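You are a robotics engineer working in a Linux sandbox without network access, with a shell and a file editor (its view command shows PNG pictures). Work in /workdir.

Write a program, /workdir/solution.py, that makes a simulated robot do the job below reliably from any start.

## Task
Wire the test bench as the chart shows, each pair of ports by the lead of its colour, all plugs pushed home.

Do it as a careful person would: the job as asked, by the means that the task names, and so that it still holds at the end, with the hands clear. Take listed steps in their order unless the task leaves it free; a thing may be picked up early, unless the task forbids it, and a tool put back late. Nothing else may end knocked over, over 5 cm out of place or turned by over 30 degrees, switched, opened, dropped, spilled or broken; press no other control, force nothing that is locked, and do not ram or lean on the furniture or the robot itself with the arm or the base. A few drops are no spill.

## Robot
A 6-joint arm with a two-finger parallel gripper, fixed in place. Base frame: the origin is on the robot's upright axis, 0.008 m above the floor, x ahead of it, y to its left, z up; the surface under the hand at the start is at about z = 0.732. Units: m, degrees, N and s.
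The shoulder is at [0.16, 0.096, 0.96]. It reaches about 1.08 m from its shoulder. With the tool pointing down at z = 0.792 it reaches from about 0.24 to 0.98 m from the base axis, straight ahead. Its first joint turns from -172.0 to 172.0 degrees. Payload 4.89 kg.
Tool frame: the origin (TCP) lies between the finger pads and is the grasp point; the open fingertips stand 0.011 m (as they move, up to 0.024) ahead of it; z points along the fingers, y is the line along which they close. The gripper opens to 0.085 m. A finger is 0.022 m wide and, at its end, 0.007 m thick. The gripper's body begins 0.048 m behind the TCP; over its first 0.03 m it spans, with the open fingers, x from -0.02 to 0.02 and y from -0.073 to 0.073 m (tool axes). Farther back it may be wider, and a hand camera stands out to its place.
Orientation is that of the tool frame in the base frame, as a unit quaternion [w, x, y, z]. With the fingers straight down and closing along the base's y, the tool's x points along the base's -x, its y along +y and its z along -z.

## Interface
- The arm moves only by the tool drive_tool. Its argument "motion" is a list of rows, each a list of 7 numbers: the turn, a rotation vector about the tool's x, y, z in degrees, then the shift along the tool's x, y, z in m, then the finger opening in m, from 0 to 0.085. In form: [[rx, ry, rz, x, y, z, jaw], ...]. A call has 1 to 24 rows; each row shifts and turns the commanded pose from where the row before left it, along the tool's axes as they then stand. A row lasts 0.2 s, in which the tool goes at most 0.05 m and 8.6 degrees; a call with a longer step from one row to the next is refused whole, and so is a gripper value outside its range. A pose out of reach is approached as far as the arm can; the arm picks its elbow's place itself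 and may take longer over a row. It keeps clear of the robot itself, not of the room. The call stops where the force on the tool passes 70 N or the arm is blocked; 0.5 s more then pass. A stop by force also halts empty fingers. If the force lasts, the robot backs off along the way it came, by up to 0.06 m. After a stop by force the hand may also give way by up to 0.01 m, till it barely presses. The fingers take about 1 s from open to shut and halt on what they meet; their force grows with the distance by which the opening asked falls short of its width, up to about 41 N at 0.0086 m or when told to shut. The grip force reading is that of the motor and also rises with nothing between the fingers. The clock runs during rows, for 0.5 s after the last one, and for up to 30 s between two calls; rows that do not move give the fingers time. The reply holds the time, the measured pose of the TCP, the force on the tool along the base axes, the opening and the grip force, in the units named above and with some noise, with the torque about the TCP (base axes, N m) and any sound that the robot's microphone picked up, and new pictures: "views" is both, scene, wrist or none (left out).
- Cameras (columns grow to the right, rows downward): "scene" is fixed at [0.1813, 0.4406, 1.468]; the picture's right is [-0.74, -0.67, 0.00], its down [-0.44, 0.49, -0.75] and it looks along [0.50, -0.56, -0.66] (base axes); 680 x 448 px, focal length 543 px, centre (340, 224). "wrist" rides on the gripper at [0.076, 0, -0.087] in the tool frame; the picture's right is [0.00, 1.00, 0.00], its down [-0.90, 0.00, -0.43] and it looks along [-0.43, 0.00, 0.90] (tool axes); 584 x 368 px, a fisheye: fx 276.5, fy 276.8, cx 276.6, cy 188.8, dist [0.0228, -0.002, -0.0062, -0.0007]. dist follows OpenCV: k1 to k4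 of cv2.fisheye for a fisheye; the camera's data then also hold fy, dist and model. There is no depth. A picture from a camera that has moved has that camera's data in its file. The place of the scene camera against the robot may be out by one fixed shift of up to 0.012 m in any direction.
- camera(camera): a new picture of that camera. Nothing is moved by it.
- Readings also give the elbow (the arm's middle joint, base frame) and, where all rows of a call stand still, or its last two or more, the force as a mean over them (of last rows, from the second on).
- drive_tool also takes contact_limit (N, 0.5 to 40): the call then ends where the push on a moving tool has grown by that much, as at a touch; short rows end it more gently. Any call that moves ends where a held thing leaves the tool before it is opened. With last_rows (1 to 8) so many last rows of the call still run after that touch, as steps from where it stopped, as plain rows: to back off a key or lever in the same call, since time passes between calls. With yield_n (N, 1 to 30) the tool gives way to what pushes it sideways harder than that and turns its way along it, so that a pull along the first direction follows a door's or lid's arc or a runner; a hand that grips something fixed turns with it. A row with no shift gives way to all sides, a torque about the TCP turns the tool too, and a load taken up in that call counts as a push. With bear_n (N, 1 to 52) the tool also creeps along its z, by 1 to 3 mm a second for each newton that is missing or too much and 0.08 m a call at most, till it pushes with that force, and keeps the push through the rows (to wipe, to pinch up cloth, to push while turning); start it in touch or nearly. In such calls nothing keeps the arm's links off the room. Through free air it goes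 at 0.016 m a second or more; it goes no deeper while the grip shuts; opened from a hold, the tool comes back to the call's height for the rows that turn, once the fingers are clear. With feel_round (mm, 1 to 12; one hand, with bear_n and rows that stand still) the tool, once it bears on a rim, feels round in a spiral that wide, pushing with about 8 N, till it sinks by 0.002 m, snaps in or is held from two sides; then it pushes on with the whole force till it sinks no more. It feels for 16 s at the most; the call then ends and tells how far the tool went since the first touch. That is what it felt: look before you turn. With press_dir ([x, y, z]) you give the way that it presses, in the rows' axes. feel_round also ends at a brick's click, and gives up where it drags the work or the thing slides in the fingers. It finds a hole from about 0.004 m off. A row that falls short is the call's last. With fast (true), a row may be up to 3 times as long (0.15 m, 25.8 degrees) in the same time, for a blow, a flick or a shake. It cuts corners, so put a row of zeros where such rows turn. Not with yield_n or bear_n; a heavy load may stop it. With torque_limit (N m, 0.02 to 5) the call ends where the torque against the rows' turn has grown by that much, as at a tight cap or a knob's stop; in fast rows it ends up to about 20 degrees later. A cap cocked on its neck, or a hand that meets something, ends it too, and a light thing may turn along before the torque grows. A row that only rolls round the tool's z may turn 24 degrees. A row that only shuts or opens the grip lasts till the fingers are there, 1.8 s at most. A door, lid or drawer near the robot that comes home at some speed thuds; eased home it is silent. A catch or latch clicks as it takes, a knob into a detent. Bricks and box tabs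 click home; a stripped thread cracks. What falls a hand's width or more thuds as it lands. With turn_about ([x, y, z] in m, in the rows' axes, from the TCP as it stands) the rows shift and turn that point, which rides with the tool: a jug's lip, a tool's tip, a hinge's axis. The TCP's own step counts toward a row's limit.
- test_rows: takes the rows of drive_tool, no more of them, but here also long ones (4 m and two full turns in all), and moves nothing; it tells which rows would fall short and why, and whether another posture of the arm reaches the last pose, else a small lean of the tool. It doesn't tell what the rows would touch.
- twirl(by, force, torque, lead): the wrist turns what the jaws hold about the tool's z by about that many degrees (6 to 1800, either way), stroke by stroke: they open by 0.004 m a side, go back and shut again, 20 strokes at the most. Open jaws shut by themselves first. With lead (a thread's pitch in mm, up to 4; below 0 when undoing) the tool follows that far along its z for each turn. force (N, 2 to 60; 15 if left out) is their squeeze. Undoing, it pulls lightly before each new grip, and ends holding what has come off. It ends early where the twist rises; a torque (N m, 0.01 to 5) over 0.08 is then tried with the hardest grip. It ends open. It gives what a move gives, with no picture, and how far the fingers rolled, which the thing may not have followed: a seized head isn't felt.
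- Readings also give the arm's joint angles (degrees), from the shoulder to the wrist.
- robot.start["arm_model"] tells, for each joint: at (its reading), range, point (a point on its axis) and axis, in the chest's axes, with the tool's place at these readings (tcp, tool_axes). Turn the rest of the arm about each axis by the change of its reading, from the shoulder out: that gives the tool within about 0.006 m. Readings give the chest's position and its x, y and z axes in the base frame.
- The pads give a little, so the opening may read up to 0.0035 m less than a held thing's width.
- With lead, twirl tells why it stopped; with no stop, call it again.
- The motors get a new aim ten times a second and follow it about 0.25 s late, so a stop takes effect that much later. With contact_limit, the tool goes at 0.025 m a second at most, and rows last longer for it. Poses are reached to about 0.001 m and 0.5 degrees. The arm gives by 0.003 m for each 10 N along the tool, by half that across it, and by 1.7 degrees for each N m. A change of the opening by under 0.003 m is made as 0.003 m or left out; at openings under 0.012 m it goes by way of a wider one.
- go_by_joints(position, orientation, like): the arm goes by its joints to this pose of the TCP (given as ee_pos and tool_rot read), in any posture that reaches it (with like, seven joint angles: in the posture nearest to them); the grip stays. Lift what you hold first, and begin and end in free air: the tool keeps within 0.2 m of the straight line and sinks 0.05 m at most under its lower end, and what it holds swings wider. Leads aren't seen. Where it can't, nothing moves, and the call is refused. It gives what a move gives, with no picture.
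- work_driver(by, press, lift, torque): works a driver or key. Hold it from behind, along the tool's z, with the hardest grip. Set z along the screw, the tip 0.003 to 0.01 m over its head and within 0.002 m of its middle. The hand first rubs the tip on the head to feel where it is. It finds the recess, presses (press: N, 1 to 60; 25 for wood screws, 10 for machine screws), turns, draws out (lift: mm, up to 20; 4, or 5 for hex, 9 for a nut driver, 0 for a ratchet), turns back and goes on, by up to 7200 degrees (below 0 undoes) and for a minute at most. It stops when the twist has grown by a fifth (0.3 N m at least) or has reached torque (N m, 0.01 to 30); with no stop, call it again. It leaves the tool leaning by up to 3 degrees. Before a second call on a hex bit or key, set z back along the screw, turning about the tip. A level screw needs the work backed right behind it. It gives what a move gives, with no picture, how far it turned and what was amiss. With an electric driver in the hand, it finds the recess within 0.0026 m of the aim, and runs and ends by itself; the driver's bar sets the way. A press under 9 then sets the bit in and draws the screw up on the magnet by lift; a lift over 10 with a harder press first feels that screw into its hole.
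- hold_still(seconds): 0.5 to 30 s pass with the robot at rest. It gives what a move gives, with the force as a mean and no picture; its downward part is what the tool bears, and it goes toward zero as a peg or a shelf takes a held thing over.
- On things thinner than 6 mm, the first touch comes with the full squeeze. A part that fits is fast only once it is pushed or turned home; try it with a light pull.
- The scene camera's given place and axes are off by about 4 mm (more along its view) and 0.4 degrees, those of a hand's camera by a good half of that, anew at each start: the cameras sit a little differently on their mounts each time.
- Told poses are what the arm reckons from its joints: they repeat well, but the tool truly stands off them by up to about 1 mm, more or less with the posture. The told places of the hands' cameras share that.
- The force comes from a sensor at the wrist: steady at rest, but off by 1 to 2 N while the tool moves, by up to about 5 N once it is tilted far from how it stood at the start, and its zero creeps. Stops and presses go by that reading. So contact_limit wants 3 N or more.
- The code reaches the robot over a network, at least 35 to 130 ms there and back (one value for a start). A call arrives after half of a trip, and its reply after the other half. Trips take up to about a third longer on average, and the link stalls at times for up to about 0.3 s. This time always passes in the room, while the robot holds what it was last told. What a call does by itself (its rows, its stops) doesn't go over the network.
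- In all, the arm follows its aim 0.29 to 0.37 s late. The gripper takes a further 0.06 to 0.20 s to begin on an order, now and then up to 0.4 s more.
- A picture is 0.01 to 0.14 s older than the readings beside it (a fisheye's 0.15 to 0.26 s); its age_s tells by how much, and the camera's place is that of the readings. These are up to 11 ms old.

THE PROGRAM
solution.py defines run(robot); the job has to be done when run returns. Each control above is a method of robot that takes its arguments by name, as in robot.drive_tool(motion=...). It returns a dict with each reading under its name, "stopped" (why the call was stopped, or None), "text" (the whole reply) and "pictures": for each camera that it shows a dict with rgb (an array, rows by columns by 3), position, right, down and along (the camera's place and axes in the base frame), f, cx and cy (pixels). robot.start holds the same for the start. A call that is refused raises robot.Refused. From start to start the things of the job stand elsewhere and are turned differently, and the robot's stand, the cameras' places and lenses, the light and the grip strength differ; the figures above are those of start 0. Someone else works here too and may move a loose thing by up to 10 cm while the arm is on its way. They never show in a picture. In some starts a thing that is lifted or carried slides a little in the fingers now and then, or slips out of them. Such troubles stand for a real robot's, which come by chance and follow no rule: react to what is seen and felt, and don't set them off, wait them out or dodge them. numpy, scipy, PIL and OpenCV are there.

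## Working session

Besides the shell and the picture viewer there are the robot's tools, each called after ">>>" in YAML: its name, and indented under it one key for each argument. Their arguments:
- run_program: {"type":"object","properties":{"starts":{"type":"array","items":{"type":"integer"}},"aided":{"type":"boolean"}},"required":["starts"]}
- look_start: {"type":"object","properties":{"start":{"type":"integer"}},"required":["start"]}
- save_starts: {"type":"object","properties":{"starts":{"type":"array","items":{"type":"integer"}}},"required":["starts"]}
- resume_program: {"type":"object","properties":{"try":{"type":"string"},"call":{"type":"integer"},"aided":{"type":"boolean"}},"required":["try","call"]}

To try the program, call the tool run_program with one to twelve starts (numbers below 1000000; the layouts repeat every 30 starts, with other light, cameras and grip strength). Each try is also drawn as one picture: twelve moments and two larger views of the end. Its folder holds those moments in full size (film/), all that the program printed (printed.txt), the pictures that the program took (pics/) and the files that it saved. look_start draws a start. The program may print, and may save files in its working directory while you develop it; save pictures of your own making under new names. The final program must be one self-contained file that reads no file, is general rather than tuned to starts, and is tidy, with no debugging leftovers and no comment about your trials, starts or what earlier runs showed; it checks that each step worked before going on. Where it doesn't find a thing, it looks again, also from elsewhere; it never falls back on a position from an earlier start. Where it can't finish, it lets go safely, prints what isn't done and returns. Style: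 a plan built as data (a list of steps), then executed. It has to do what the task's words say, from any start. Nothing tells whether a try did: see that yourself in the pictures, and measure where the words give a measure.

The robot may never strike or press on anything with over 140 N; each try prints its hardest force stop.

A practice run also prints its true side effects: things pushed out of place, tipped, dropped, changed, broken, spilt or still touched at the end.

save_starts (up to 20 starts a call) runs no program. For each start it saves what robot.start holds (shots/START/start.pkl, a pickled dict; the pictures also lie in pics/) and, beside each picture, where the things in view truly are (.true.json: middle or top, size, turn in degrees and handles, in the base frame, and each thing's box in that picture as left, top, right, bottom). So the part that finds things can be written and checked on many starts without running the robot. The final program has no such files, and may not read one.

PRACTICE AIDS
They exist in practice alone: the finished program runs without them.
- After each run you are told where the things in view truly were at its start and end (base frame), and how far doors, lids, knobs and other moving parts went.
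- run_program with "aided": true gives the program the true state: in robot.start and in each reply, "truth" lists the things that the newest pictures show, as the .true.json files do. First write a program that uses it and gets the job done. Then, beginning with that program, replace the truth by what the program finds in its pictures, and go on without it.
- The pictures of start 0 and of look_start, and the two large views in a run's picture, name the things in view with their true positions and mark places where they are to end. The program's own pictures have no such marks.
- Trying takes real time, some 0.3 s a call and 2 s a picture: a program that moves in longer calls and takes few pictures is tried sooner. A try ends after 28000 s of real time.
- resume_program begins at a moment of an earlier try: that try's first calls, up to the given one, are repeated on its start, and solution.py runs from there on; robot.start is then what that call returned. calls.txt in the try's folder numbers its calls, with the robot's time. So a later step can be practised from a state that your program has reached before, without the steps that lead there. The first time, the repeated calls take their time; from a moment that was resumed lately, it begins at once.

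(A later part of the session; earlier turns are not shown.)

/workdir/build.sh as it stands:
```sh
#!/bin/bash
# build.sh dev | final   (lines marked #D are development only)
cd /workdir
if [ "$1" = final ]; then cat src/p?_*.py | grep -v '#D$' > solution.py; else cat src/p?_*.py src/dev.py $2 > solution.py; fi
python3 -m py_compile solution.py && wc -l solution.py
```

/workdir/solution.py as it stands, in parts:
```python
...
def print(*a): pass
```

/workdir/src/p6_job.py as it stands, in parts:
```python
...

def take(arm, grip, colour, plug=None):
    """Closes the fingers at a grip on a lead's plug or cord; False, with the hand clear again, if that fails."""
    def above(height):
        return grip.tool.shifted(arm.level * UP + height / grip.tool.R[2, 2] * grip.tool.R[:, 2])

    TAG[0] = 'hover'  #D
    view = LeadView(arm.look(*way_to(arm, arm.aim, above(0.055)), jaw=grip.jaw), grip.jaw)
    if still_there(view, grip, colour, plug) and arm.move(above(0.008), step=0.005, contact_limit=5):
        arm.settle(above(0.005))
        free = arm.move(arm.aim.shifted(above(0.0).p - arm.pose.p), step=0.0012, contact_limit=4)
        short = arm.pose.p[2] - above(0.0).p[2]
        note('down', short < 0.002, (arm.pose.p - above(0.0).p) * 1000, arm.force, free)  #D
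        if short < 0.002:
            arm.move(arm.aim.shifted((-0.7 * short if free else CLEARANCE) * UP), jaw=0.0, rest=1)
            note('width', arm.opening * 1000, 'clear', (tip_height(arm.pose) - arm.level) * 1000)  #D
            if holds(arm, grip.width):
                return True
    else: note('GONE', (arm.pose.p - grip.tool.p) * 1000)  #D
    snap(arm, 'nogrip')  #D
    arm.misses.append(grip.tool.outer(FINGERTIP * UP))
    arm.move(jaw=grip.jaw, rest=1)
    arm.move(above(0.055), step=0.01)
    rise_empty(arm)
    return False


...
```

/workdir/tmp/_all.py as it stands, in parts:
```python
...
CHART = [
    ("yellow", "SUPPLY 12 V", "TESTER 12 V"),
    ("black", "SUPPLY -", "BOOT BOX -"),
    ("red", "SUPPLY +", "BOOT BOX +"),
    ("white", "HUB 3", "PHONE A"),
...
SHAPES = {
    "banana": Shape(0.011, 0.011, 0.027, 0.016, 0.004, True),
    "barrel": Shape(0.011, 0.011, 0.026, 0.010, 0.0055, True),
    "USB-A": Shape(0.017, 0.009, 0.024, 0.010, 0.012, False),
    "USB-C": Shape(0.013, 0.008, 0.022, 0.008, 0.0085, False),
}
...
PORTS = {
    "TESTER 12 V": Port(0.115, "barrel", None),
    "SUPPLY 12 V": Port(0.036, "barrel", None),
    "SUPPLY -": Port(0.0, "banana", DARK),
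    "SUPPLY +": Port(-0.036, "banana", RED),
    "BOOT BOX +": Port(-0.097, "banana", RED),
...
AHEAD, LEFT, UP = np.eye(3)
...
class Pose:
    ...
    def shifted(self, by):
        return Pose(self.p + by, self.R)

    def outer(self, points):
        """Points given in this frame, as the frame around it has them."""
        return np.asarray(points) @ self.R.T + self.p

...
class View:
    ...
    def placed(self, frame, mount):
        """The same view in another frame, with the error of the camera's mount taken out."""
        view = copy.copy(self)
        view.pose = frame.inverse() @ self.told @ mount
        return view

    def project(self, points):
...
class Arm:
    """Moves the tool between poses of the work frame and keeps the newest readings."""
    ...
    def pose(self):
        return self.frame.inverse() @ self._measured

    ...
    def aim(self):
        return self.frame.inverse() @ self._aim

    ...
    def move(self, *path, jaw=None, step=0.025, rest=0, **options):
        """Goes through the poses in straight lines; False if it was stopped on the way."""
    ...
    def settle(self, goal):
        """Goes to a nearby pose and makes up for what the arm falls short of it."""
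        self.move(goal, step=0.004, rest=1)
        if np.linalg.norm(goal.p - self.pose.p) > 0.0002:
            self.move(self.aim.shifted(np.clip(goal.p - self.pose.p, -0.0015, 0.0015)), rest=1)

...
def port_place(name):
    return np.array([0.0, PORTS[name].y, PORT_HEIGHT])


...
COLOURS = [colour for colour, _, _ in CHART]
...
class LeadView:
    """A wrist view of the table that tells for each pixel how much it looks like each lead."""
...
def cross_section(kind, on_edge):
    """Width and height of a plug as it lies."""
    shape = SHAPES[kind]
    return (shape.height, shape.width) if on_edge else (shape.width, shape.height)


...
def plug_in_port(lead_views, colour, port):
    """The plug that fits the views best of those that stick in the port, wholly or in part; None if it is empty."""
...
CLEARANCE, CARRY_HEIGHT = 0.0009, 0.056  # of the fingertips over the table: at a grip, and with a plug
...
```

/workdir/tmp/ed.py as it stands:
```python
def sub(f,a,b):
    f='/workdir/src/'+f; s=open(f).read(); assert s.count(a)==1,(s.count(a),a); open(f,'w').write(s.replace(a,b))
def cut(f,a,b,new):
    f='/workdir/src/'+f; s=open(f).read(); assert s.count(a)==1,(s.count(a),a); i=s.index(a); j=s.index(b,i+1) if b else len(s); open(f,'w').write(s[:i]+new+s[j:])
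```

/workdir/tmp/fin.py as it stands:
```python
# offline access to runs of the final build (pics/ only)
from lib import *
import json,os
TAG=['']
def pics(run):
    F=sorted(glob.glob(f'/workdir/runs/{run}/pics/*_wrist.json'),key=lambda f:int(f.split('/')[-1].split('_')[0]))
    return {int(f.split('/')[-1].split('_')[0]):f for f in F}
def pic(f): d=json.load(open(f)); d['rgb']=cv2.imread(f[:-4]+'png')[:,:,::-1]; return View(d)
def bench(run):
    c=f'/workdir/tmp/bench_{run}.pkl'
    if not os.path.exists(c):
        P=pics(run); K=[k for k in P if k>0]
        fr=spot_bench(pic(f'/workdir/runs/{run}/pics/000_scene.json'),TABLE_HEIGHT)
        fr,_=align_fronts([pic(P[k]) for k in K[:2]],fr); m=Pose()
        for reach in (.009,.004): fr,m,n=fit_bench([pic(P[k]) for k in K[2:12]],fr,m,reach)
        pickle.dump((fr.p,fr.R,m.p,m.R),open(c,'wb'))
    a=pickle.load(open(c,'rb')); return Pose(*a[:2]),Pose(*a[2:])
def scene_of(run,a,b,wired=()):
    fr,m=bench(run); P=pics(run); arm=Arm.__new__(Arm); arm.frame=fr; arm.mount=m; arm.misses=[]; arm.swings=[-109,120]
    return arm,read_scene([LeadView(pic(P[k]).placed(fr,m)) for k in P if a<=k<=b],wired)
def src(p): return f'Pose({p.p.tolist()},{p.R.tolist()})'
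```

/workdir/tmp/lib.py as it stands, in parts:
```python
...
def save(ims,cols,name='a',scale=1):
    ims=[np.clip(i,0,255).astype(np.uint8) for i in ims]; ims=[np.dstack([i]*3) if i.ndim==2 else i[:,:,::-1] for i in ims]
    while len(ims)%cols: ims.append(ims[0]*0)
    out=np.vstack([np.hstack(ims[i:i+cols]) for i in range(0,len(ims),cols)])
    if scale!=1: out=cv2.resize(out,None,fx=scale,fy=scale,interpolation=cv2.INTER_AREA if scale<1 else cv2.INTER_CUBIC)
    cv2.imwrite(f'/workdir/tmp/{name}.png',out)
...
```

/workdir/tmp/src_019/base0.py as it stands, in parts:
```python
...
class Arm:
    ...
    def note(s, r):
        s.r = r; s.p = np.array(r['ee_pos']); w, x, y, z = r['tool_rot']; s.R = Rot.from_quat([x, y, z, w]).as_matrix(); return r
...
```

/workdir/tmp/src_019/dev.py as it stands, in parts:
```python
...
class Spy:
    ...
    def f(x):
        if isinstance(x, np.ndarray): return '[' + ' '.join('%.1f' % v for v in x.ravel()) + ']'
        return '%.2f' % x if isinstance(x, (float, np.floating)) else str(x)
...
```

>>> run_program:
  starts: [46,57,59]
  aided: true

```text
start 46: the program ran to its end; ended at 1033 s after 349 calls; force stops 0; side effects: none; picture: runs/028_start46/film.png
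truly, at the start (base frame, m): red test lead middle [0.516, 0.414, 0.746]; red plug middle [0.638, 0.369, 0.749], turned -122.0 degrees; red plug middle [0.611, 0.325, 0.749], turned -122.0 degrees; yellow test lead middle [0.491, 0.246, 0.746]; yellow plug middle [0.617, 0.256, 0.749], turned -95.0 degrees; yellow plug middle [0.61, 0.205, 0.749], turned -97.0 degrees; black test lead middle [0.496, 0.16, 0.746]; black plug middle [0.626, 0.136, 0.749], turned -113.0 degrees; black plug middle [0.603, 0.089, 0.749], turned -113.0 degrees; green test lead middle [0.561, 0.101, 0.747]; green plug middle [0.685, 0.082, 0.748], turned -110.0 degrees; green plug middle [0.668, 0.033, 0.748], turned -110.0 degrees; white test lead middle [0.566, -0.071, 0.746]; white plug middle [0.69, -0.099, 0.748], turned -115.0 degrees; white plug middle [0.668, -0.146, 0.748], turned -115.0 degrees; blue test lead middle [0.5, -0.322, 0.746]
truly, at the end (base frame, m): red test lead middle [0.309, 0.383, 0.746]; red plug middle [0.391, 0.479, 0.749], turned -59.0 degrees; red plug middle [0.453, 0.392, 0.749], turned -82.0 degrees; yellow test lead middle [0.331, 0.25, 0.746]; yellow plug middle [0.453, 0.302, 0.749], turned -87.0 degrees; yellow plug middle [0.454, 0.224, 0.749], turned -82.0 degrees; black test lead middle [0.379, -0.156, 0.746]; black plug middle [0.507, -0.113, 0.749], turned -89.0 degrees; black plug middle [0.504, -0.192, 0.749], turned -85.0 degrees; green test lead middle [0.407, 0.102, 0.746]; green plug middle [0.53, 0.091, 0.748], turned -110.0 degrees; green plug middle [0.522, 0.047, 0.748], turned -106.0 degrees; white test lead middle [0.446, -0.018, 0.748]; white plug middle [0.566, 0.043, 0.749], turned -84.0 degrees; white plug middle [0.567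, -0.05, 0.748], turned -78.0 degrees; blue test lead middle [0.359, -0.289, 0.746]

start 57: the program ran to its end; ended at 820 s after 271 calls; force stops 0; side effects: none; picture: runs/028_start57/film.png
truly, at the start (base frame, m): red test lead middle [0.646, 0.079, 0.745]; red plug middle [0.776, 0.075, 0.748], turned -103.0 degrees; red plug middle [0.764, 0.025, 0.748], turned -103.0 degrees; yellow test lead middle [0.626, -0.061, 0.746]; yellow plug middle [0.753, -0.037, 0.748], turned -87.0 degrees; yellow plug middle [0.745, -0.072, 0.748], turned -84.0 degrees; black test lead middle [0.605, -0.123, 0.745]; black plug middle [0.72, -0.175, 0.748], turned -125.0 degrees; black plug middle [0.711, -0.196, 0.748], turned -115.0 degrees; green test lead middle [0.61, -0.263, 0.745]; green plug middle [0.737, -0.261, 0.747], turned -101.0 degrees; green plug middle [0.726, -0.312, 0.746], turned -101.0 degrees; white test lead middle [0.602, -0.425, 0.745]; white plug middle [0.709, -0.404, 0.747], turned -68.0 degrees; white plug middle [0.728, -0.452, 0.746], turned -68.0 degrees; blue test lead middle [0.412, -0.478, 0.745]
truly, at the end (base frame, m): red test lead middle [0.494, 0.182, 0.745]; red plug middle [0.609, 0.133, 0.748], turned -88.0 degrees; yellow test lead middle [0.46, 0.05, 0.745]; yellow plug middle [0.594, 0.079, 0.748], turned -94.0 degrees; yellow plug middle [0.572, 0.008, 0.748], turned -87.0 degrees; black test lead middle [0.438, -0.077, 0.745]; black plug middle [0.568, -0.074, 0.748], turned -109.0 degrees; black plug middle [0.555, -0.142, 0.748], turned -102.0 degrees; green test lead middle [0.407, -0.203, 0.745]; green plug middle [0.531, -0.196, 0.747], turned -112.0 degrees; green plug middle [0.518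, -0.275, 0.746], turned -101.0 degrees; white test lead middle [0.602, -0.425, 0.745]; white plug middle [0.709, -0.404, 0.747], turned -68.0 degrees; white plug middle [0.728, -0.452, 0.746], turned -68.0 degrees; blue test lead middle [0.344, -0.468, 0.745]; blue plug middle [0.47, -0.465, 0.747], turned -109.0 degrees

start 59: the program ran to its end; ended at 918 s after 313 calls; force stops 0; side effects: none; picture: runs/028_start59/film.png
truly, at the start (base frame, m): red test lead middle [0.478, 0.316, 0.749]; red plug middle [0.599, 0.363, 0.752], turned -80.0 degrees; red plug middle [0.608, 0.312, 0.752], turned -80.0 degrees; yellow test lead middle [0.507, 0.223, 0.749]; yellow plug middle [0.624, 0.272, 0.752], turned -79.0 degrees; yellow plug middle [0.634, 0.221, 0.752], turned -79.0 degrees; black test lead middle [0.494, 0.091, 0.749]; black plug middle [0.591, 0.176, 0.752], turned -60.0 degrees; black plug middle [0.617, 0.131, 0.752], turned -60.0 degrees; green test lead middle [0.613, -0.015, 0.748]; green plug middle [0.69, 0.084, 0.751], turned -49.0 degrees; green plug middle [0.725, 0.045, 0.75], turned -52.0 degrees; white test lead middle [0.572, -0.132, 0.748]; white plug middle [0.682, -0.072, 0.751], turned -71.0 degrees; white plug middle [0.696, -0.115, 0.75], turned -77.0 degrees; blue test lead middle [0.567, -0.23, 0.748]
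truly, at the end (base frame, m): red test lead middle [0.295, 0.354, 0.749]; red plug middle [0.42, 0.361, 0.752], turned -62.0 degrees; yellow test lead middle [0.349, 0.232, 0.749]; yellow plug middle [0.457, 0.312, 0.752], turned -76.0 degrees; yellow plug middle [0.476, 0.222, 0.752], turned -68.0 degrees; black test lead middle [0.418, -0.033, 0.749]; black plug middle [0.535, 0.034, 0.752], turned -78.0 degrees; black plug middle [0.547, -0.041, 0.752], turned -72.0 degrees; green test lead middle [0.427, 0.117, 0.748]; green plug middle [0.543, 0.176, 0.751], turned -89.0 degrees; green plug middle [0.553, 0.047, 0.75], turned -104.0 degrees; white test lead middle [0.416, -0.16, 0.748]; white plug middle [0.524, -0.122, 0.751], turned -97.0 degrees; white plug middle [0.551, -0.191, 0.75], turned -87.0 degrees; blue test lead middle [0.455, -0.293, 0.748]; blue plug middle [0.568, -0.236, 0.751], turned -83.0 degrees
```

```bash
cd /workdir; for d in runs/028_*; do echo $d; grep -h -E 'level|FAIL|SNAG|CRASH' $d/notes.txt | cut -c1-110; grep -h ' width' $d/notes.txt | awk '{printf "%s/%s ", $4, $6}'; echo; done
```

```text
runs/028_start46
c23 p17 level True 0.04 [0.3 0.4 0.4] [-130.0 -240.0 0.0]
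c33 p23 level True -0.09 [0.4 0.2 0.9] [-130.0 -240.0 0.0]
3.00/1.10 3.00/1.01 3.00/0.94 3.00/0.83 3.00/1.59 3.00/0.81 
runs/028_start57
c23 p17 level True 0.46 [-1.2 0.6 0.5] [-90.0 -100.0 0.0]
c33 p23 level True 0.30 [-0.8 0.6 1.2] [-90.0 -100.0 0.0]
3.30/0.97 3.30/0.67 3.30/0.89 3.30/0.20 3.30/0.71 
runs/028_start59
c23 p17 level True -0.09 [-0.0 0.3 0.7] [-210.0 -220.0 0.0]
c33 p23 level True -0.09 [0.2 0.7 1.0] [-210.0 -220.0 0.0]
2.70/1.21 2.70/0.97 3.30/0.58 3.30/1.11 3.30/1.00 2.70/0.92 
```

```bash
cd /workdir/tmp; cat > e1.py <<'EOF'
from ed import *
cut('p6_job.py','        free = arm.move(arm.aim.shifted(above(0.0).p','''            note('width',''','''        if lower_to(arm, above(0.0).p):
            arm.move(jaw=0.0, rest=1)
''')
sub('p6_job.py','''def take(arm''','''def lower_to(arm, place):
    """Lowers the open hand over the last bit without leaving it to graze anything; False if it can't get there."""
    if not arm.move(arm.aim.shifted(place + 0.0003 * UP - arm.pose.p), step=0.0012, contact_limit=4):
        note('down', False, (arm.pose.p - place) * 1000, arm.force)  #D
        return arm.pose.p[2] < place[2] + 0.002 and arm.move(arm.aim.shifted(CLEARANCE * UP))
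    for _ in range(3):
        if not -0.0002 < arm.pose.p[2] - place[2] < 0.0004:
            arm.move(arm.aim.shifted(0.8 * (place[2] + 0.0001 - arm.pose.p[2]) * UP))
            note('trim', (arm.pose.p - place) * 1000)  #D
    note('down', True, (arm.pose.p - place) * 1000, arm.force)  #D
    return True


def take(arm''')
EOF
python3 e1.py; cd ..; ./build.sh dev
cat > src/exp5.py <<'EOF'
def _run(robot):
    arm=Arm(robot); arm.jaw=0.02; p=arm.pose
    for i in range(10):
        goal=p.shifted([0.02*i,-0.02*i,0.0]); arm.move(goal.shifted(0.02*UP),jaw=0.024); arm.settle(goal.shifted(0.005*UP)); n=SPY[0].n
        lower_to(arm,goal.p); a=(arm.pose.p-goal.p)[2]*1000; n=SPY[0].n-n; arm.move(jaw=0.0,rest=1)
        print(n,'%.2f %.2f'%(a,(arm.pose.p-goal.p)[2]*1000),end='; ')
EOF
./build.sh dev src/exp5.py
```

```text
1628 solution.py
1634 solution.py
```

>>> resume_program:
  try: "020_start158"
  call: 399

```text
start 158: the program ran to its end; ended at 1179 s after 58 calls; force stops 0; side effects: none; picture: runs/029_start158/film.png
truly, at the start (base frame, m): red test lead middle [0.539, 0.25, 0.746]; red plug middle [0.619, 0.334, 0.747], turned -65.0 degrees; red plug middle [0.674, 0.299, 0.747], turned -64.0 degrees; yellow test lead middle [0.556, 0.211, 0.745]; yellow plug middle [0.689, 0.199, 0.747], turned -102.0 degrees; yellow plug middle [0.665, 0.18, 0.747], turned -87.0 degrees; black test lead middle [0.581, 0.022, 0.745]; black plug middle [0.666, 0.12, 0.747], turned -53.0 degrees; black plug middle [0.698, 0.078, 0.747], turned -50.0 degrees; green test lead middle [0.499, -0.023, 0.748]; green plug middle [0.602, 0.055, 0.747], turned -65.0 degrees; green plug middle [0.626, -0.013, 0.747], turned -70.0 degrees; white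 test lead middle [0.534, -0.062, 0.745]; white plug middle [0.66, -0.073, 0.746], turned -110.0 degrees; white plug middle [0.642, -0.123, 0.746], turned -102.0 degrees; blue test lead middle [0.587, -0.222, 0.744]
truly, at the end (base frame, m): red test lead middle [0.323, 0.343, 0.744]; red plug middle [0.426, 0.402, 0.747], turned -91.0 degrees; red plug middle [0.469, 0.317, 0.747], turned -85.0 degrees; yellow test lead middle [0.37, 0.212, 0.744]; yellow plug middle [0.479, 0.281, 0.747], turned -82.0 degrees; yellow plug middle [0.5, 0.197, 0.747], turned -74.0 degrees; black test lead middle [0.459, -0.062, 0.745]; black plug middle [0.606, -0.075, 0.747], turned 97.0 degrees; black plug middle [0.552, 0.023, 0.747], turned 109.0 degrees; green test lead middle [0.432, 0.085, 0.744]; green plug middle [0.546, 0.144, 0.746], turned -88.0 degrees; green plug middle [0.56, 0.055, 0.746], turned -79.0 degrees; white test lead middle [0.664, -0.065, 0.759]; white plug middle [0.772, 0.007, 0.776], turned -79.0 degrees; white plug middle [0.794, -0.104, 0.776], turned -79.0 degrees; blue test lead middle [0.457, -0.319, 0.744]
1 0.30 0.30; 1 0.10 0.10; 4 0.50 0.50; 2 -0.10 -0.10; 2 -0.20 -0.20; 1 -0.20 -0.20; 1 0.00 0.00; 1 0.00 0.00; 2 0.20 0.20; 3 -0.20 -0.20;
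```

```bash
cd /workdir; ./build.sh final; awk 'length>120{print FILENAME": "FNR}' solution.py; grep -n -E 'note\(|TAG\[|snap\(|#D' solution.py; cp solution.py tmp/final_030.py
```

```text
1535 solution.py
```

>>> run_program:
  starts: [400,431,462,494,526,557,588,608]

```text
start 400: the program ran to its end; ended at 3069 s after 1374 calls; force stops 0; side effects: none; picture: runs/030_start400/film.png
truly, at the start (base frame, m): red test lead middle [0.521, -0.464, 0.752]; red plug middle [0.632, -0.532, 0.755], turned -133.0 degrees; red plug middle [0.596, -0.57, 0.755], turned -133.0 degrees; yellow test lead middle [0.396, -0.505, 0.754]; yellow plug middle [0.513, -0.551, 0.755], turned -118.0 degrees; yellow plug middle [0.495, -0.58, 0.755], turned -118.0 degrees; black test lead middle [0.334, -0.527, 0.752]; black plug middle [0.413, -0.63, 0.755], turned -153.0 degrees; black plug middle [0.367, -0.653, 0.755], turned -154.0 degrees; green test lead middle [0.225, -0.679, 0.752]; green plug middle [0.32, -0.759, 0.754], turned -137.0 degrees; green plug middle [0.281, -0.794, 0.754], turned -137.0 degrees; white test lead middle [0.118, -0.614, 0.752]; white plug middle [0.196, -0.714, 0.754], turned -154.0 degrees; white plug middle [0.149, -0.736, 0.754], turned -154.0 degrees; blue test lead middle [0.154, -0.776, 0.752]
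truly, at the end (base frame, m): red test lead middle [0.437, -0.577, 0.766]; red plug middle [0.536, -0.659, 0.784], turned -143.0 degrees; red plug middle [0.487, -0.696, 0.784], turned -143.0 degrees; yellow test lead middle [0.55, -0.493, 0.767]; yellow plug middle [0.656, -0.567, 0.784], turned -143.0 degrees; yellow plug middle [0.592, -0.614, 0.784], turned -143.0 degrees; black test lead middle [0.436, -0.58, 0.769]; black plug middle [0.565, -0.638, 0.784], turned -143.0 degrees; black plug middle [0.458, -0.717, 0.784], turned -143.0 degrees; green test lead middle [0.174, -0.79, 0.768]; green plug middle [0.328, -0.811, 0.784], turned -143.0 degrees; green plug middle [0.145, -0.947, 0.784], turned -143.0 degrees; white test lead middle [0.234, -0.731, 0.765]; white plug middle [0.354, -0.792, 0.784], turned -143.0 degrees; white plug middle [0.263, -0.859, 0.784], turned -143.0 degrees; blue test lead middle [0.236, -0.751, 0.772]

start 431: the program ran to its end; ended at 3155 s after 1402 calls; force stops 0; side effects: none; picture: runs/030_start431/film.png
truly, at the start (base frame, m): red test lead middle [0.597, 0.185, 0.738]; red plug middle [0.717, 0.236, 0.741], turned -79.0 degrees; red plug middle [0.727, 0.185, 0.741], turned -79.0 degrees; yellow test lead middle [0.599, 0.118, 0.739]; yellow plug middle [0.724, 0.147, 0.741], turned -87.0 degrees; yellow plug middle [0.723, 0.096, 0.741], turned -92.0 degrees; black test lead middle [0.541, 0.069, 0.739]; black plug middle [0.668, 0.041, 0.741], turned -113.0 degrees; black plug middle [0.647, -0.007, 0.741], turned -114.0 degrees; green test lead middle [0.478, -0.107, 0.738]; green plug middle [0.598, -0.067, 0.74], turned -78.0 degrees; green plug middle [0.597, -0.089,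 0.739], turned -72.0 degrees; white test lead middle [0.568, -0.164, 0.738]; white plug middle [0.689, -0.139, 0.74], turned -89.0 degrees; white plug middle [0.693, -0.191, 0.739], turned -92.0 degrees; blue test lead middle [0.511, -0.323, 0.738]
truly, at the end (base frame, m): red test lead middle [0.641, 0.083, 0.752]; red plug middle [0.769, 0.098, 0.769], turned -99.0 degrees; red plug middle [0.76, 0.037, 0.769], turned -98.0 degrees; yellow test lead middle [0.662, 0.225, 0.752]; yellow plug middle [0.788, 0.248, 0.77], turned -98.0 degrees; yellow plug middle [0.777, 0.169, 0.769], turned -98.0 degrees; black test lead middle [0.643, 0.084, 0.757]; black plug middle [0.755, 0.002, 0.769], turned 82.0 degrees; black plug middle [0.775, 0.133, 0.769], turned 82.0 degrees; green test lead middle [0.605, -0.253, 0.753]; green plug middle [0.729, -0.156, 0.769], turned -98.0 degrees; green plug middle [0.696, -0.383, 0.77], turned -98.0 degrees; white test lead middle [0.607, -0.164, 0.75]; white plug middle [0.734, -0.124, 0.769], turned -99.0 degrees; white plug middle [0.717, -0.236, 0.769], turned -98.0 degrees; blue test lead middle [0.621, -0.169, 0.756]

start 462: the program ran to its end; ended at 2899 s after 1289 calls; force stops 0; side effects: none; picture: runs/030_start462/film.png
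truly, at the start (base frame, m): red test lead middle [0.614, 0.255, 0.737]; red plug middle [0.743, 0.276, 0.74], turned -92.0 degrees; red plug middle [0.741, 0.224, 0.74], turned -92.0 degrees; yellow test lead middle [0.697, 0.16, 0.737]; yellow plug middle [0.817, 0.201, 0.74], turned -83.0 degrees; yellow plug middle [0.824, 0.149, 0.74], turned -83.0 degrees; black test lead middle [0.646, 0.001, 0.738]; black plug middle [0.755, 0.064, 0.74], turned -71.0 degrees; black plug middle [0.776, 0.02, 0.74], turned -77.0 degrees; green test lead middle [0.649, -0.048, 0.737]; green plug middle [0.778, -0.036, 0.739], turned -92.0 degrees; green plug middle [0.765, -0.084, 0.738], turned -94.0 degrees; white test lead middle [0.728, -0.192, 0.736]; white plug middle [0.848, -0.153, 0.739], turned -84.0 degrees; white plug middle [0.853, -0.205, 0.738], turned -84.0 degrees; blue test lead middle [0.621, -0.349, 0.736]
truly, at the end (base frame, m): red test lead middle [0.732, 0.126, 0.75]; red plug middle [0.854, 0.168, 0.768], turned -86.0 degrees; red plug middle [0.858, 0.107, 0.768], turned -86.0 degrees; yellow test lead middle [0.722, 0.268, 0.751]; yellow plug middle [0.841, 0.319, 0.768], turned -86.0 degrees; yellow plug middle [0.846, 0.24, 0.768], turned -86.0 degrees; black test lead middle [0.733, 0.129, 0.753]; black plug middle [0.852, 0.204, 0.768], turned -86.0 degrees; black plug middle [0.861, 0.072, 0.768], turned -86.0 degrees; green test lead middle [0.768, -0.21, 0.752]; green plug middle [0.869, -0.088, 0.768], turned -86.0 degrees; green plug middle [0.885, -0.317, 0.768], turned -86.0 degrees; white test lead middle [0.751, -0.119, 0.749]; white plug middle [0.867, -0.056, 0.768], turned -86.0 degrees; white plug middle [0.875, -0.169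, 0.768], turned -86.0 degrees; blue test lead middle [0.766, -0.125, 0.756]

start 494: the program ran to its end; ended at 2838 s after 1284 calls; force stops 0; side effects: none; picture: runs/030_start494/film.png
truly, at the start (base frame, m): red test lead middle [0.184, 0.573, 0.739]; red plug middle [0.28, 0.66, 0.742], turned -59.0 degrees; red plug middle [0.307, 0.616, 0.742], turned -59.0 degrees; yellow test lead middle [0.446, 0.39, 0.74]; yellow plug middle [0.429, 0.518, 0.742], turned -2.0 degrees; yellow plug middle [0.482, 0.51, 0.742], turned -5.0 degrees; black test lead middle [0.427, 0.434, 0.739]; black plug middle [0.54, 0.497, 0.742], turned -71.0 degrees; black plug middle [0.558, 0.444, 0.742], turned -72.0 degrees; green test lead middle [0.58, 0.261, 0.739]; green plug middle [0.548, 0.381, 0.741], turned 2.0 degrees; green plug middle [0.6, 0.387, 0.74], turned 1.0 degrees; white test lead middle [0.626, 0.186, 0.74]; white plug middle [0.635, 0.314, 0.741], turned -13.0 degrees; white plug middle [0.681, 0.295, 0.74], turned -17.0 degrees; blue test lead middle [0.7, 0.282, 0.738]
truly, at the end (base frame, m): red test lead middle [0.431, 0.476, 0.753]; red plug middle [0.472, 0.599, 0.77], turned -33.0 degrees; red plug middle [0.523, 0.566, 0.77], turned -33.0 degrees; yellow test lead middle [0.313, 0.551, 0.753]; yellow plug middle [0.343, 0.677, 0.77], turned -33.0 degrees; yellow plug middle [0.409, 0.635, 0.77], turned -33.0 degrees; black test lead middle [0.431, 0.478, 0.758]; black plug middle [0.554, 0.546, 0.77], turned 147.0 degrees; black plug middle [0.441, 0.618, 0.77], turned 147.0 degrees; green test lead middle [0.724, 0.305, 0.754]; green plug middle [0.687, 0.458, 0.77], turned -32.0 degrees; green plug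 middle [0.88, 0.335, 0.77], turned -33.0 degrees; white test lead middle [0.643, 0.344, 0.751]; white plug middle [0.66, 0.475, 0.77], turned -34.0 degrees; white plug middle [0.755, 0.414, 0.77], turned -33.0 degrees; blue test lead middle [0.667, 0.351, 0.758]

start 526: the program ran to its end; ended at 3136 s after 1422 calls; force stops 0; side effects: none; picture: runs/030_start526/film.png
truly, at the start (base frame, m): red test lead middle [0.516, 0.414, 0.736]; red plug middle [0.638, 0.369, 0.739], turned -122.0 degrees; red plug middle [0.611, 0.325, 0.739], turned -122.0 degrees; yellow test lead middle [0.491, 0.246, 0.736]; yellow plug middle [0.617, 0.256, 0.739], turned -95.0 degrees; yellow plug middle [0.61, 0.205, 0.739], turned -97.0 degrees; black test lead middle [0.496, 0.16, 0.736]; black plug middle [0.626, 0.136, 0.739], turned -113.0 degrees; black plug middle [0.603, 0.089, 0.739], turned -113.0 degrees; green test lead middle [0.561, 0.101, 0.737]; green plug middle [0.685, 0.082, 0.738], turned -110.0 degrees; green plug middle [0.668, 0.033, 0.738], turned -110.0 degrees; white test lead middle [0.566, -0.071, 0.736]; white plug middle [0.69, -0.099, 0.738], turned -115.0 degrees; white plug middle [0.668, -0.146, 0.738], turned -115.0 degrees; blue test lead middle [0.5, -0.322, 0.736]
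truly, at the end (base frame, m): red test lead middle [0.588, 0.167, 0.75]; red plug middle [0.71, 0.212, 0.768], turned -87.0 degrees; red plug middle [0.714, 0.151, 0.768], turned -87.0 degrees; yellow test lead middle [0.58, 0.313, 0.75]; yellow plug middle [0.7, 0.362, 0.768], turned -87.0 degrees; yellow plug middle [0.704, 0.284, 0.768], turned -87.0 degrees; black test lead middle [0.589, 0.173, 0.753]; black plug middle [0.709, 0.248, 0.768], turned -87.0 degrees; black plug middle [0.715, 0.115, 0.768], turned -87.0 degrees; green test lead middle [0.617, -0.164, 0.751]; green plug middle [0.721, -0.045, 0.768], turned -87.0 degrees; green plug middle [0.732, -0.274, 0.768], turned -87.0 degrees; white test lead middle [0.602, -0.074, 0.749]; white plug middle [0.719, -0.013, 0.768], turned -87.0 degrees; white plug middle [0.725, -0.126, 0.768], turned -87.0 degrees; blue test lead middle [0.617, -0.082, 0.755]
A step didn't work: plug_in white

start 557: the program ran to its end; ended at 3430 s after 1482 calls; force stops 0; side effects: none; picture: runs/030_start557/film.png
truly, at the start (base frame, m): red test lead middle [0.555, 0.212, 0.748]; red plug middle [0.684, 0.225, 0.751], turned -96.0 degrees; red plug middle [0.679, 0.174, 0.751], turned -96.0 degrees; yellow test lead middle [0.574, 0.101, 0.748]; yellow plug middle [0.696, 0.136, 0.751], turned -86.0 degrees; yellow plug middle [0.7, 0.084, 0.751], turned -86.0 degrees; black test lead middle [0.544, -0.037, 0.748]; black plug middle [0.657, 0.026, 0.751], turned -73.0 degrees; black plug middle [0.673, -0.024, 0.751], turned -73.0 degrees; green test lead middle [0.545, -0.132, 0.748]; green plug middle [0.669, -0.108, 0.75], turned -91.0 degrees; green plug middle [0.667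, -0.16, 0.75], turned -91.0 degrees; white test lead middle [0.639, -0.267, 0.75]; white plug middle [0.74, -0.193, 0.75], turned -68.0 degrees; white plug middle [0.761, -0.24, 0.75], turned -66.0 degrees; blue test lead middle [0.591, -0.276, 0.75]
truly, at the end (base frame, m): red test lead middle [0.618, 0.063, 0.762]; red plug middle [0.738, 0.112, 0.78], turned -83.0 degrees; red plug middle [0.745, 0.051, 0.78], turned -83.0 degrees; yellow test lead middle [0.601, 0.205, 0.762]; yellow plug middle [0.718, 0.262, 0.78], turned -83.0 degrees; yellow plug middle [0.727, 0.183, 0.78], turned -83.0 degrees; black test lead middle [0.619, 0.066, 0.765]; black plug middle [0.734, 0.148, 0.78], turned -83.0 degrees; black plug middle [0.749, 0.016, 0.78], turned -83.0 degrees; green test lead middle [0.669, -0.268, 0.764]; green plug middle [0.764, -0.144, 0.78], turned -83.0 degrees; green plug middle [0.79, -0.371, 0.78], turned -84.0 degrees; white test lead middle [0.648, -0.185, 0.761]; white plug middle [0.761, -0.112, 0.78], turned -84.0 degrees; white plug middle [0.773, -0.224, 0.78], turned -84.0 degrees; blue test lead middle [0.663, -0.185, 0.767]
A step didn't work: plug_in white
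A step didn't work: plug_in white
A step didn't work: lay_out white
A step didn't work: lay_out white
A step didn't work: lay_out white

start 588: the program ran to its end; ended at 3044 s after 1336 calls; force stops 0; side effects: none; picture: runs/030_start588/film.png
truly, at the start (base frame, m): red test lead middle [0.482, 0.218, 0.751]; red plug middle [0.602, 0.266, 0.754], turned -79.0 degrees; red plug middle [0.612, 0.215, 0.754], turned -80.0 degrees; yellow test lead middle [0.537, 0.143, 0.751]; yellow plug middle [0.663, 0.134, 0.754], turned -106.0 degrees; yellow plug middle [0.649, 0.084, 0.754], turned -106.0 degrees; black test lead middle [0.527, -0.033, 0.751]; black plug middle [0.642, 0.027, 0.754], turned -74.0 degrees; black plug middle [0.656, -0.023, 0.754], turned -74.0 degrees; green test lead middle [0.589, -0.131, 0.751]; green plug middle [0.71, -0.087, 0.753], turned -80.0 degrees; green plug middle [0.711, -0.135, 0.753], turned -83.0 degrees; white test lead middle [0.555, -0.214, 0.751]; white plug middle [0.669, -0.197, 0.753], turned -99.0 degrees; white plug middle [0.686, -0.238, 0.753], turned -96.0 degrees; blue test lead middle [0.52, -0.34, 0.751]
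truly, at the end (base frame, m): red test lead middle [0.596, 0.089, 0.766]; red plug middle [0.716, 0.137, 0.783], turned -84.0 degrees; red plug middle [0.723, 0.076, 0.783], turned -84.0 degrees; yellow test lead middle [0.581, 0.231, 0.766]; yellow plug middle [0.698, 0.286, 0.783], turned -84.0 degrees; yellow plug middle [0.706, 0.208, 0.783], turned -84.0 degrees; black test lead middle [0.597, 0.092, 0.768]; black plug middle [0.713, 0.172, 0.783], turned -84.0 degrees; black plug middle [0.726, 0.04, 0.783], turned -85.0 degrees; green test lead middle [0.643, -0.243, 0.767]; green plug middle [0.74, -0.119, 0.783], turned -84.0 degrees; green plug middle [0.764, -0.347, 0.783], turned -84.0 degrees; white test lead middle [0.623, -0.151, 0.766]; white plug middle [0.737, -0.087, 0.783], turned -84.0 degrees; white plug middle [0.748, -0.2, 0.783], turned -84.0 degrees; blue test lead middle [0.64, -0.163, 0.768]

start 608: the program ran to its end; ended at 2729 s after 1260 calls; force stops 0; side effects: none; picture: runs/030_start608/film.png
truly, at the start (base frame, m): red test lead middle [0.54, 0.25, 0.745]; red plug middle [0.619, 0.334, 0.746], turned -65.0 degrees; red plug middle [0.674, 0.299, 0.746], turned -64.0 degrees; yellow test lead middle [0.556, 0.211, 0.744]; yellow plug middle [0.689, 0.199, 0.746], turned -102.0 degrees; yellow plug middle [0.665, 0.18, 0.746], turned -87.0 degrees; black test lead middle [0.581, 0.022, 0.743]; black plug middle [0.666, 0.12, 0.746], turned -53.0 degrees; black plug middle [0.698, 0.078, 0.746], turned -50.0 degrees; green test lead middle [0.499, -0.023, 0.747]; green plug middle [0.602, 0.055, 0.745], turned -65.0 degrees; green plug middle [0.626, -0.013, 0.745], turned -70.0 degrees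; white test lead middle [0.534, -0.062, 0.743]; white plug middle [0.66, -0.074, 0.745], turned -110.0 degrees; white plug middle [0.642, -0.123, 0.744], turned -102.0 degrees; blue test lead middle [0.586, -0.222, 0.743]
truly, at the end (base frame, m): red test lead middle [0.615, 0.168, 0.757]; red plug middle [0.73, 0.228, 0.774], turned -79.0 degrees; red plug middle [0.742, 0.168, 0.774], turned -79.0 degrees; yellow test lead middle [0.587, 0.309, 0.758]; yellow plug middle [0.698, 0.375, 0.774], turned -79.0 degrees; yellow plug middle [0.713, 0.298, 0.774], turned -79.0 degrees; black test lead middle [0.616, 0.171, 0.759]; black plug middle [0.723, 0.263, 0.774], turned -79.0 degrees; black plug middle [0.749, 0.133, 0.774], turned -79.0 degrees; green test lead middle [0.693, -0.159, 0.758]; green plug middle [0.778, -0.025, 0.774], turned -78.0 degrees; green plug middle [0.823, -0.249, 0.774], turned -79.0 degrees; white test lead middle [0.666, -0.075, 0.755]; white plug middle [0.772, 0.007, 0.774], turned -79.0 degrees; white plug middle [0.794, -0.104, 0.774], turned -79.0 degrees; blue test lead middle [0.68, -0.074, 0.761]
```

```bash
cd /workdir; cd tmp; cat > chk.py <<'EOF'
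from fin import *
ORD=['SUPPLY +','BOOT BOX +','TESTER 12 V','SUPPLY 12 V','SUPPLY -','BOOT BOX -','HUB 4','PHONE C','HUB 3','PHONE A']
def check(name,txt):
    P=np.array(txt.split(),float).reshape(10,2); M=np.array([[(SHAPES[PORTS[p].kind].pin-SHAPES[PORTS[p].kind].length)/2,PORTS[p].y] for p in ORD])*1000
    U,_,V=np.linalg.svd((P-P.mean(0)).T@(M-M.mean(0))); R=U@np.diag([1,np.linalg.det(U@V)])@V; E=(P-P.mean(0))@R-(M-M.mean(0))
    print(name,'depth spread',E[:,0].min().round(1),E[:,0].max().round(1),'side',abs(E[:,1]).max().round(1))
def blue(runs):
    ims=[]
    for r in runs:
        fr,m=bench(r); P=pics(r); V=[pic(P[k]).placed(fr,m) for k in list(P)[-32:]]
        for port in ('HUB 1','PHONE B'):
            y=PORTS[port].y; v=min(V[::-1],key=lambda v:round(np.linalg.norm(v.pose.p-[-.06-.076,y,.237])/.06))
            lvs=[LeadView(u) for u in V if abs(u.pose.p[1]-y)<.15 and u.pose.p[2]>.22][-5:]; pl=plug_in_port(lvs,'blue',port); print(r[-3:],port,pl and (round(pl.pose.p[0]*1000,1),round(pl.score,2)),end=' | ')
            c=np.rint(v.project(port_place(port)-.012*AHEAD)).astype(int); im=cv2.resize(v.rgb[c[1]-36:c[1]+36,c[0]-36:c[0]+36][::-1,::-1],(144,144),interpolation=cv2.INTER_CUBIC)
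            cv2.putText(im,r[-3:],(2,140),0,.45,(255,0,0)); ims.append(im)
    save(ims,8)
EOF
cat > t2.py <<'EOF'
from chk import *
check(400,'536 -659 487 -696 656 -567 592 -614 565 -638 458 -717 328 -811 145 -947 354 -792 263 -859')
check(431,'769 98 760 37 788 248 777 169 775 133 755 2 729 -156 696 -383 734 -124 717 -236')
check(462,'854 168 858 107 841 319 846 240 852 204 861 72 869 -88 885 -317 867 -56 875 -169')
check(494,'472 599 523 566 343 677 409 635 441 618 554 546 687 458 880 335 660 475 755 414')
check(526,'710 212 714 151 700 362 704 284 709 248 715 115 721 -45 732 -274 719 -13 725 -126')
check(557,'738 112 745 51 718 262 727 183 734 148 749 16 764 -144 790 -371 761 -112 773 -224')
check(588,'716 137 723 76 698 286 706 208 713 172 726 40 740 -119 764 -347 737 -87 748 -200')
check(608,'730 228 742 168 698 375 713 298 723 263 749 133 778 -25 823 -249 772 7 794 -104')
blue([f'030_start{s}' for s in (400,431,462,494,526,557,588,608)])
EOF
python3 t2.py | sed 's/np.float64//g'
```

```text
400 depth spread -0.4 0.5 side 0.6
431 depth spread -0.8 0.9 side 0.5
462 depth spread -0.5 0.7 side 0.4
494 depth spread -0.6 0.8 side 0.6
526 depth spread -0.5 0.9 side 0.5
557 depth spread -0.6 0.6 side 0.4
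588 depth spread -0.6 0.8 side 0.5
608 depth spread -0.4 0.4 side 0.4
400 HUB 1 ((0.0), 0.93) | 400 PHONE B ((0.0), 0.93) | 431 HUB 1 ((0.0), 0.96) | 431 PHONE B ((0.0), 0.94) | 462 HUB 1 ((0.0), 0.94) | 462 PHONE B ((0.0), 0.94) | 494 HUB 1 ((0.0), 0.97) | 494 PHONE B ((0.0), 0.93) | 526 HUB 1 ((0.0), 0.94) | 526 PHONE B ((0.0), 0.99) | 557 HUB 1 ((0.0), 0.9) | 557 PHONE B ((0.0), 0.92) | 588 HUB 1 ((0.0), 0.96) | 588 PHONE B ((0.0), 0.94) | 608 HUB 1 ((0.0), 0.96) | 608 PHONE B ((0.0), 0.86) | 
```

View /workdir/tmp/a.png

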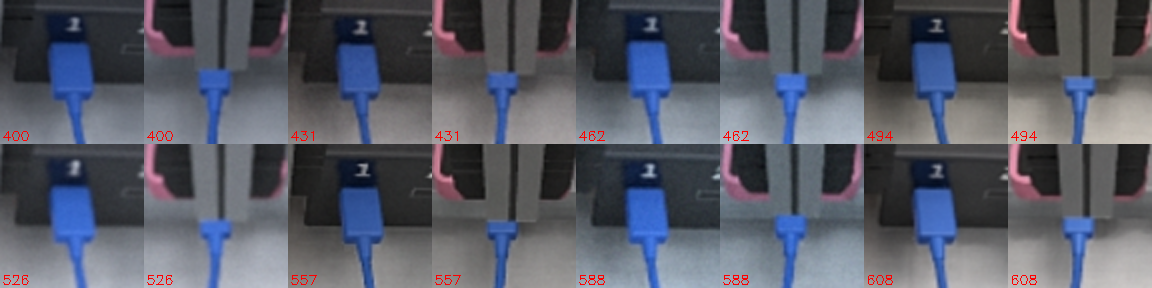

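```bash
cd /workdir/tmp; cat > grp.py <<'EOF'
import glob,sys
for r in sys.argv[2:]:
    K=sorted(int(f.split('/')[-1].split('_')[0]) for f in glob.glob(f'/workdir/runs/{r}/pics/*_wrist.json'))
    G=[[K[0]]]
    for a,b in zip(K,K[1:]):
        if b-a>3: G.append([])
        G[-1].append(b)
    print(r,' '.join(f'{g[0]}-{g[-1]}({len(g)})' for g in G[:int(sys.argv[1])]))
EOF
mv grp.py groups.py; python3 groups.py 18 030_start557 030_start526
```

```text
030_start557 0-27(19) 35-67(25) 91-120(25) 143-170(25) 194-221(25) 242-268(25) 291-342(49) 364-372(9) 406-449(41) 464-489(25) 499-523(25) 533-558(25) 578-603(25) 623-630(8) 659-666(8) 698-702(5) 721-729(8) 759-766(8)
030_start526 0-27(19) 36-68(25) 92-123(25) 144-171(25) 181-208(25) 228-255(25) 277-303(25) 325-350(25) 371-402(31) 421-430(9) 443-471(27) 501-510(9) 543-550(7) 572-580(8) 616-624(8) 654-658(5) 679-704(25) 724-731(8)
```

```bash
cd /workdir/tmp; cat >> fin.py <<'EOF'
RGB=[(230,200,0),(0,0,0),(220,30,30),(255,255,255),(30,80,230),(20,160,50)]
def top(s,label,sc=460):
    im=np.full((int(.52*sc),int(.86*sc),3),130,np.uint8); cells=s.cells
    def px(P): P=np.atleast_2d(P); return np.rint(np.c_[(.23-P[:,1])*sc,(.006-P[:,0])*sc]).astype(int)
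    o=np.argsort(cells[:,2])
    for q,c in zip(px(cells[o]),s.colours[o]): im[max(q[1]-1,0):max(q[1]+1,0),max(q[0]-1,0):max(q[0]+1,0)]=RGB[COLOURS.index(c)]
    for p in s.plugs+s.seated:
        h=SHAPES[p.kind]; w=cross_section(p.kind,p.on_edge)[0]/2+.002
        cv2.polylines(im,[px(p.pose.outer([[0,w,0],[h.pin,0,0],[0,-w,0],[-h.length,-w,0],[-h.length,w,0]]))],True,(0,255,255) if p.score>.8 else (255,0,255),1)
    cv2.putText(im,label,(3,len(im)-5),0,.45,(0,255,255)); im[-1]=im[:,-1]=0
    return im
def where(run,a,b):
    fr,m=bench(run); P=pics(run)
    print(' '.join(f'{k}:'+','.join(str(int(round(x*100))) for x in pic(P[k]).placed(fr,m).pose.p) for k in P if a<=k<=b))
EOF
cat > t2.py <<'EOF'
from fin import *
r='030_start557'; where(r,406,426); where(r,440,449); where('030_start526',421,430)
EOF
python3 t2.py
```

```text
406:-14,-15,24 407:-22,-23,24 408:-13,-30,24 410:-22,-37,24 411:-13,-45,24 412:-22,-52,24 413:-5,-16,15 414:-12,-36,15 415:-15,-58,22 416:-24,-50,22 417:-15,-43,22 418:-24,-35,22 419:-15,-28,22 420:-24,-21,22 421:-15,-13,22 422:-24,-6,22 423:-15,2,22 424:-24,9,22 425:-15,17,22 426:-24,24,22
440:-5,-16,15 441:-12,-36,15 442:-12,-47,25 443:-21,-39,25 444:-12,-32,25 445:-21,-24,25 446:-12,-17,25 447:-21,-10,25 449:-12,-26,18
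421:-14,-15,23 422:-23,-23,24 423:-14,-30,23 425:-23,-38,23 426:-14,-45,23 427:-23,-53,23 428:-10,-17,15 429:-15,-39,15 430:-19,-27,15
```

```bash
cd /workdir/tmp; cat > t2.py <<'EOF'
from fin import *
r='030_start557'; ims=[]
for a,b,w in ((406,412,['HUB 3']),(464,488,[]),(499,522,[])):
    arm,s=scene_of(r,a,b,w); ims.append(top(s,f'{a}')); print([(p.kind,round(p.score,2),p.on_edge,(p.pose.p*1000).round()) for p in s.plugs if p.colour=='white'])
H,W=ims[0].shape[:2]
for r,k in ((r,414),(r,489),(r,523),(r,558),('030_start526',430),('030_start526',471)):
    im=cv2.resize(pic(pics(r)[k]).rgb,(W,H),interpolation=cv2.INTER_AREA); cv2.putText(im,str(k),(5,20),0,.6,(255,0,0),2); ims.append(im)
save(ims,3)
EOF
python3 t2.py
```

```text
[('USB-C', 0.84, False, array([ -38., -277.,    5.]))]
[('USB-A', 0.9, False, array([-178., -316.,    5.])), ('USB-C', 0.75, False, array([-149., -292.,    4.]))]
[('USB-A', 0.9, False, array([-178., -316.,    5.])), ('USB-C', 0.9, False, array([-149., -292.,    5.]))]
```

View /workdir/tmp/a.png

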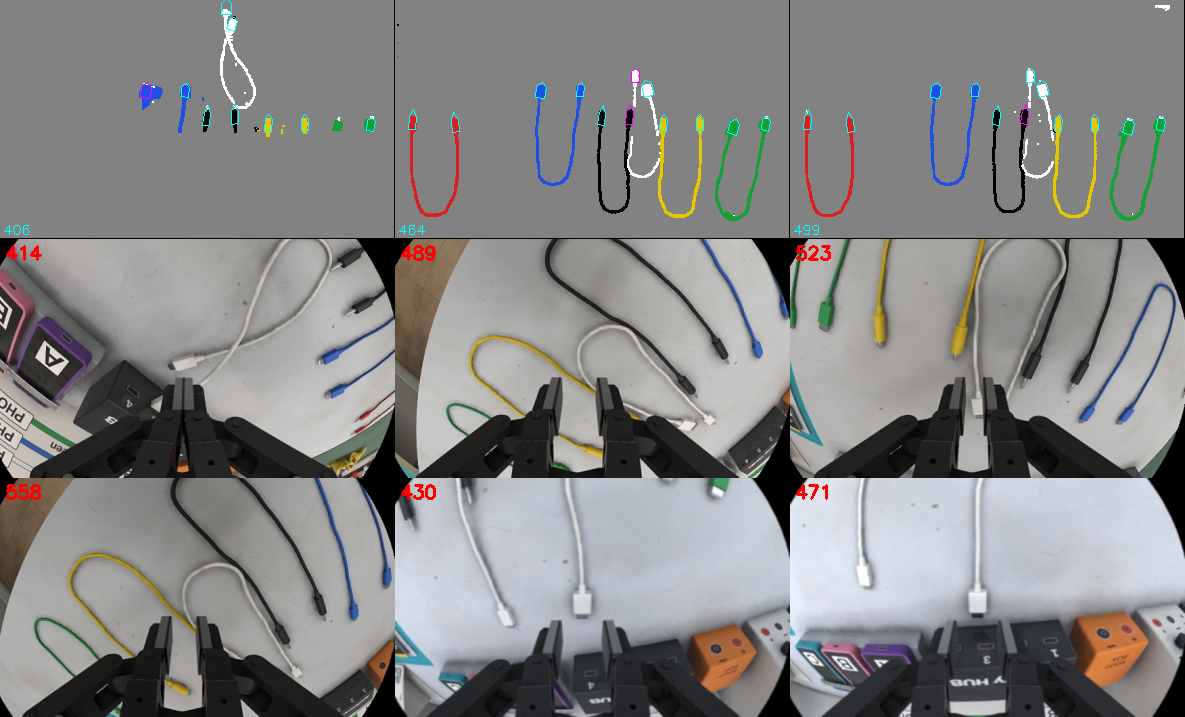

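```bash
cd /workdir; sed -n 432,520p runs/030_start557/calls.txt | awk '{printf "%s %.1f;", $1, $2-p; p=$2}'; cat > solution.py <<'EOF'
def run(robot):
    s = robot.start
    print(s['ee_pos'], s['force'], s['grip_width'], s['stopped'])
    robot.camera(camera='wrist')
EOF
```

```text
432 1216.0;433 2.5;434 9.0;435 2.8;436 1.2;437 1.1;438 1.8;439 1.1;440 1.9;441 1.8;442 1.5;443 4.3;444 2.5;445 2.5;446 2.4;447 2.5;448 2.4;449 2.5;450 2.4;451 2.5;452 2.5;453 2.5;454 2.5;455 3.2;456 2.5;457 2.4;458 2.5;459 2.5;460 2.5;461 2.4;462 2.5;463 2.5;464 2.5;465 2.4;466 2.5;467 8.4;468 2.8;469 1.2;470 1.1;471 1.3;472 1.1;473 1.9;474 1.8;475 1.9;476 4.4;477 2.4;478 2.5;479 2.5;480 2.4;481 2.5;482 2.5;483 2.5;484 2.4;485 2.5;486 2.5;487 2.6;488 3.2;489 2.5;490 2.5;491 2.4;492 2.5;493 2.5;494 2.5;495 2.4;496 2.5;497 2.5;498 2.5;499 2.5;500 9.0;501 2.9;502 1.1;503 1.1;504 2.0;505 0.9;506 1.5;507 2.0;508 5.5;509 5.7;510 5.5;511 1.2;512 4.5;513 5.5;514 5.5;515 1.6;516 1.3;517 1.9;518 1.8;519 1.7;520 4.7;
```

>>> resume_program:
  try: "030_start557"
  call: 511

```text
start 557: the program ran to its end; ended at 1425 s after 1 calls; force stops 0; side effects: tw white lead is still touched; picture: runs/031_start557/film.png
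truly, at the start (base frame, m): red test lead middle [0.555, 0.212, 0.748]; red plug middle [0.684, 0.225, 0.751], turned -96.0 degrees; red plug middle [0.679, 0.174, 0.751], turned -96.0 degrees; yellow test lead middle [0.574, 0.101, 0.748]; yellow plug middle [0.696, 0.136, 0.751], turned -86.0 degrees; yellow plug middle [0.7, 0.084, 0.751], turned -86.0 degrees; black test lead middle [0.544, -0.037, 0.748]; black plug middle [0.657, 0.026, 0.751], turned -73.0 degrees; black plug middle [0.673, -0.024, 0.751], turned -73.0 degrees; green test lead middle [0.545, -0.132, 0.748]; green plug middle [0.669, -0.108, 0.75], turned -91.0 degrees; green plug middle [0.667, -0.16, 0.75], turned -91.0 degrees; white test lead middle [0.639, -0.267, 0.75]; white plug middle [0.74, -0.193, 0.75], turned -68.0 degrees; white plug middle [0.761, -0.24, 0.75], turned -66.0 degrees; blue test lead middle [0.591, -0.276, 0.75]
truly, at the end (base frame, m): red test lead middle [0.344, 0.25, 0.749]; red plug middle [0.466, 0.311, 0.752], turned -87.0 degrees; red plug middle [0.471, 0.22, 0.752], turned -77.0 degrees; yellow test lead middle [0.403, -0.281, 0.749]; yellow plug middle [0.522, -0.234, 0.752], turned -86.0 degrees; yellow plug middle [0.53, -0.31, 0.752], turned -81.0 degrees; black test lead middle [0.399, -0.136, 0.749]; black plug middle [0.521, -0.097, 0.752], turned -89.0 degrees; black plug middle [0.53, -0.155, 0.751], turned -88.0 degrees; green test lead middle [0.415, -0.407, 0.748]; green plug middle [0.53, -0.384, 0.75], turned -101.0 degrees; green plug middle [0.543, -0.453, 0.75], turned -93.0 degrees; white test lead middle [0.575, -0.151, 0.98]; white plug middle [0.61, -0.182, 0.889], turned 144.0 degrees; white plug middle [0.558, -0.143,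 0.83], turned 137.0 degrees; blue test lead middle [0.444, -0.005, 0.748]
[0.5797, -0.1545, 1.0924] [-0.2, 0.5, -0.7] 0.0004 None
```

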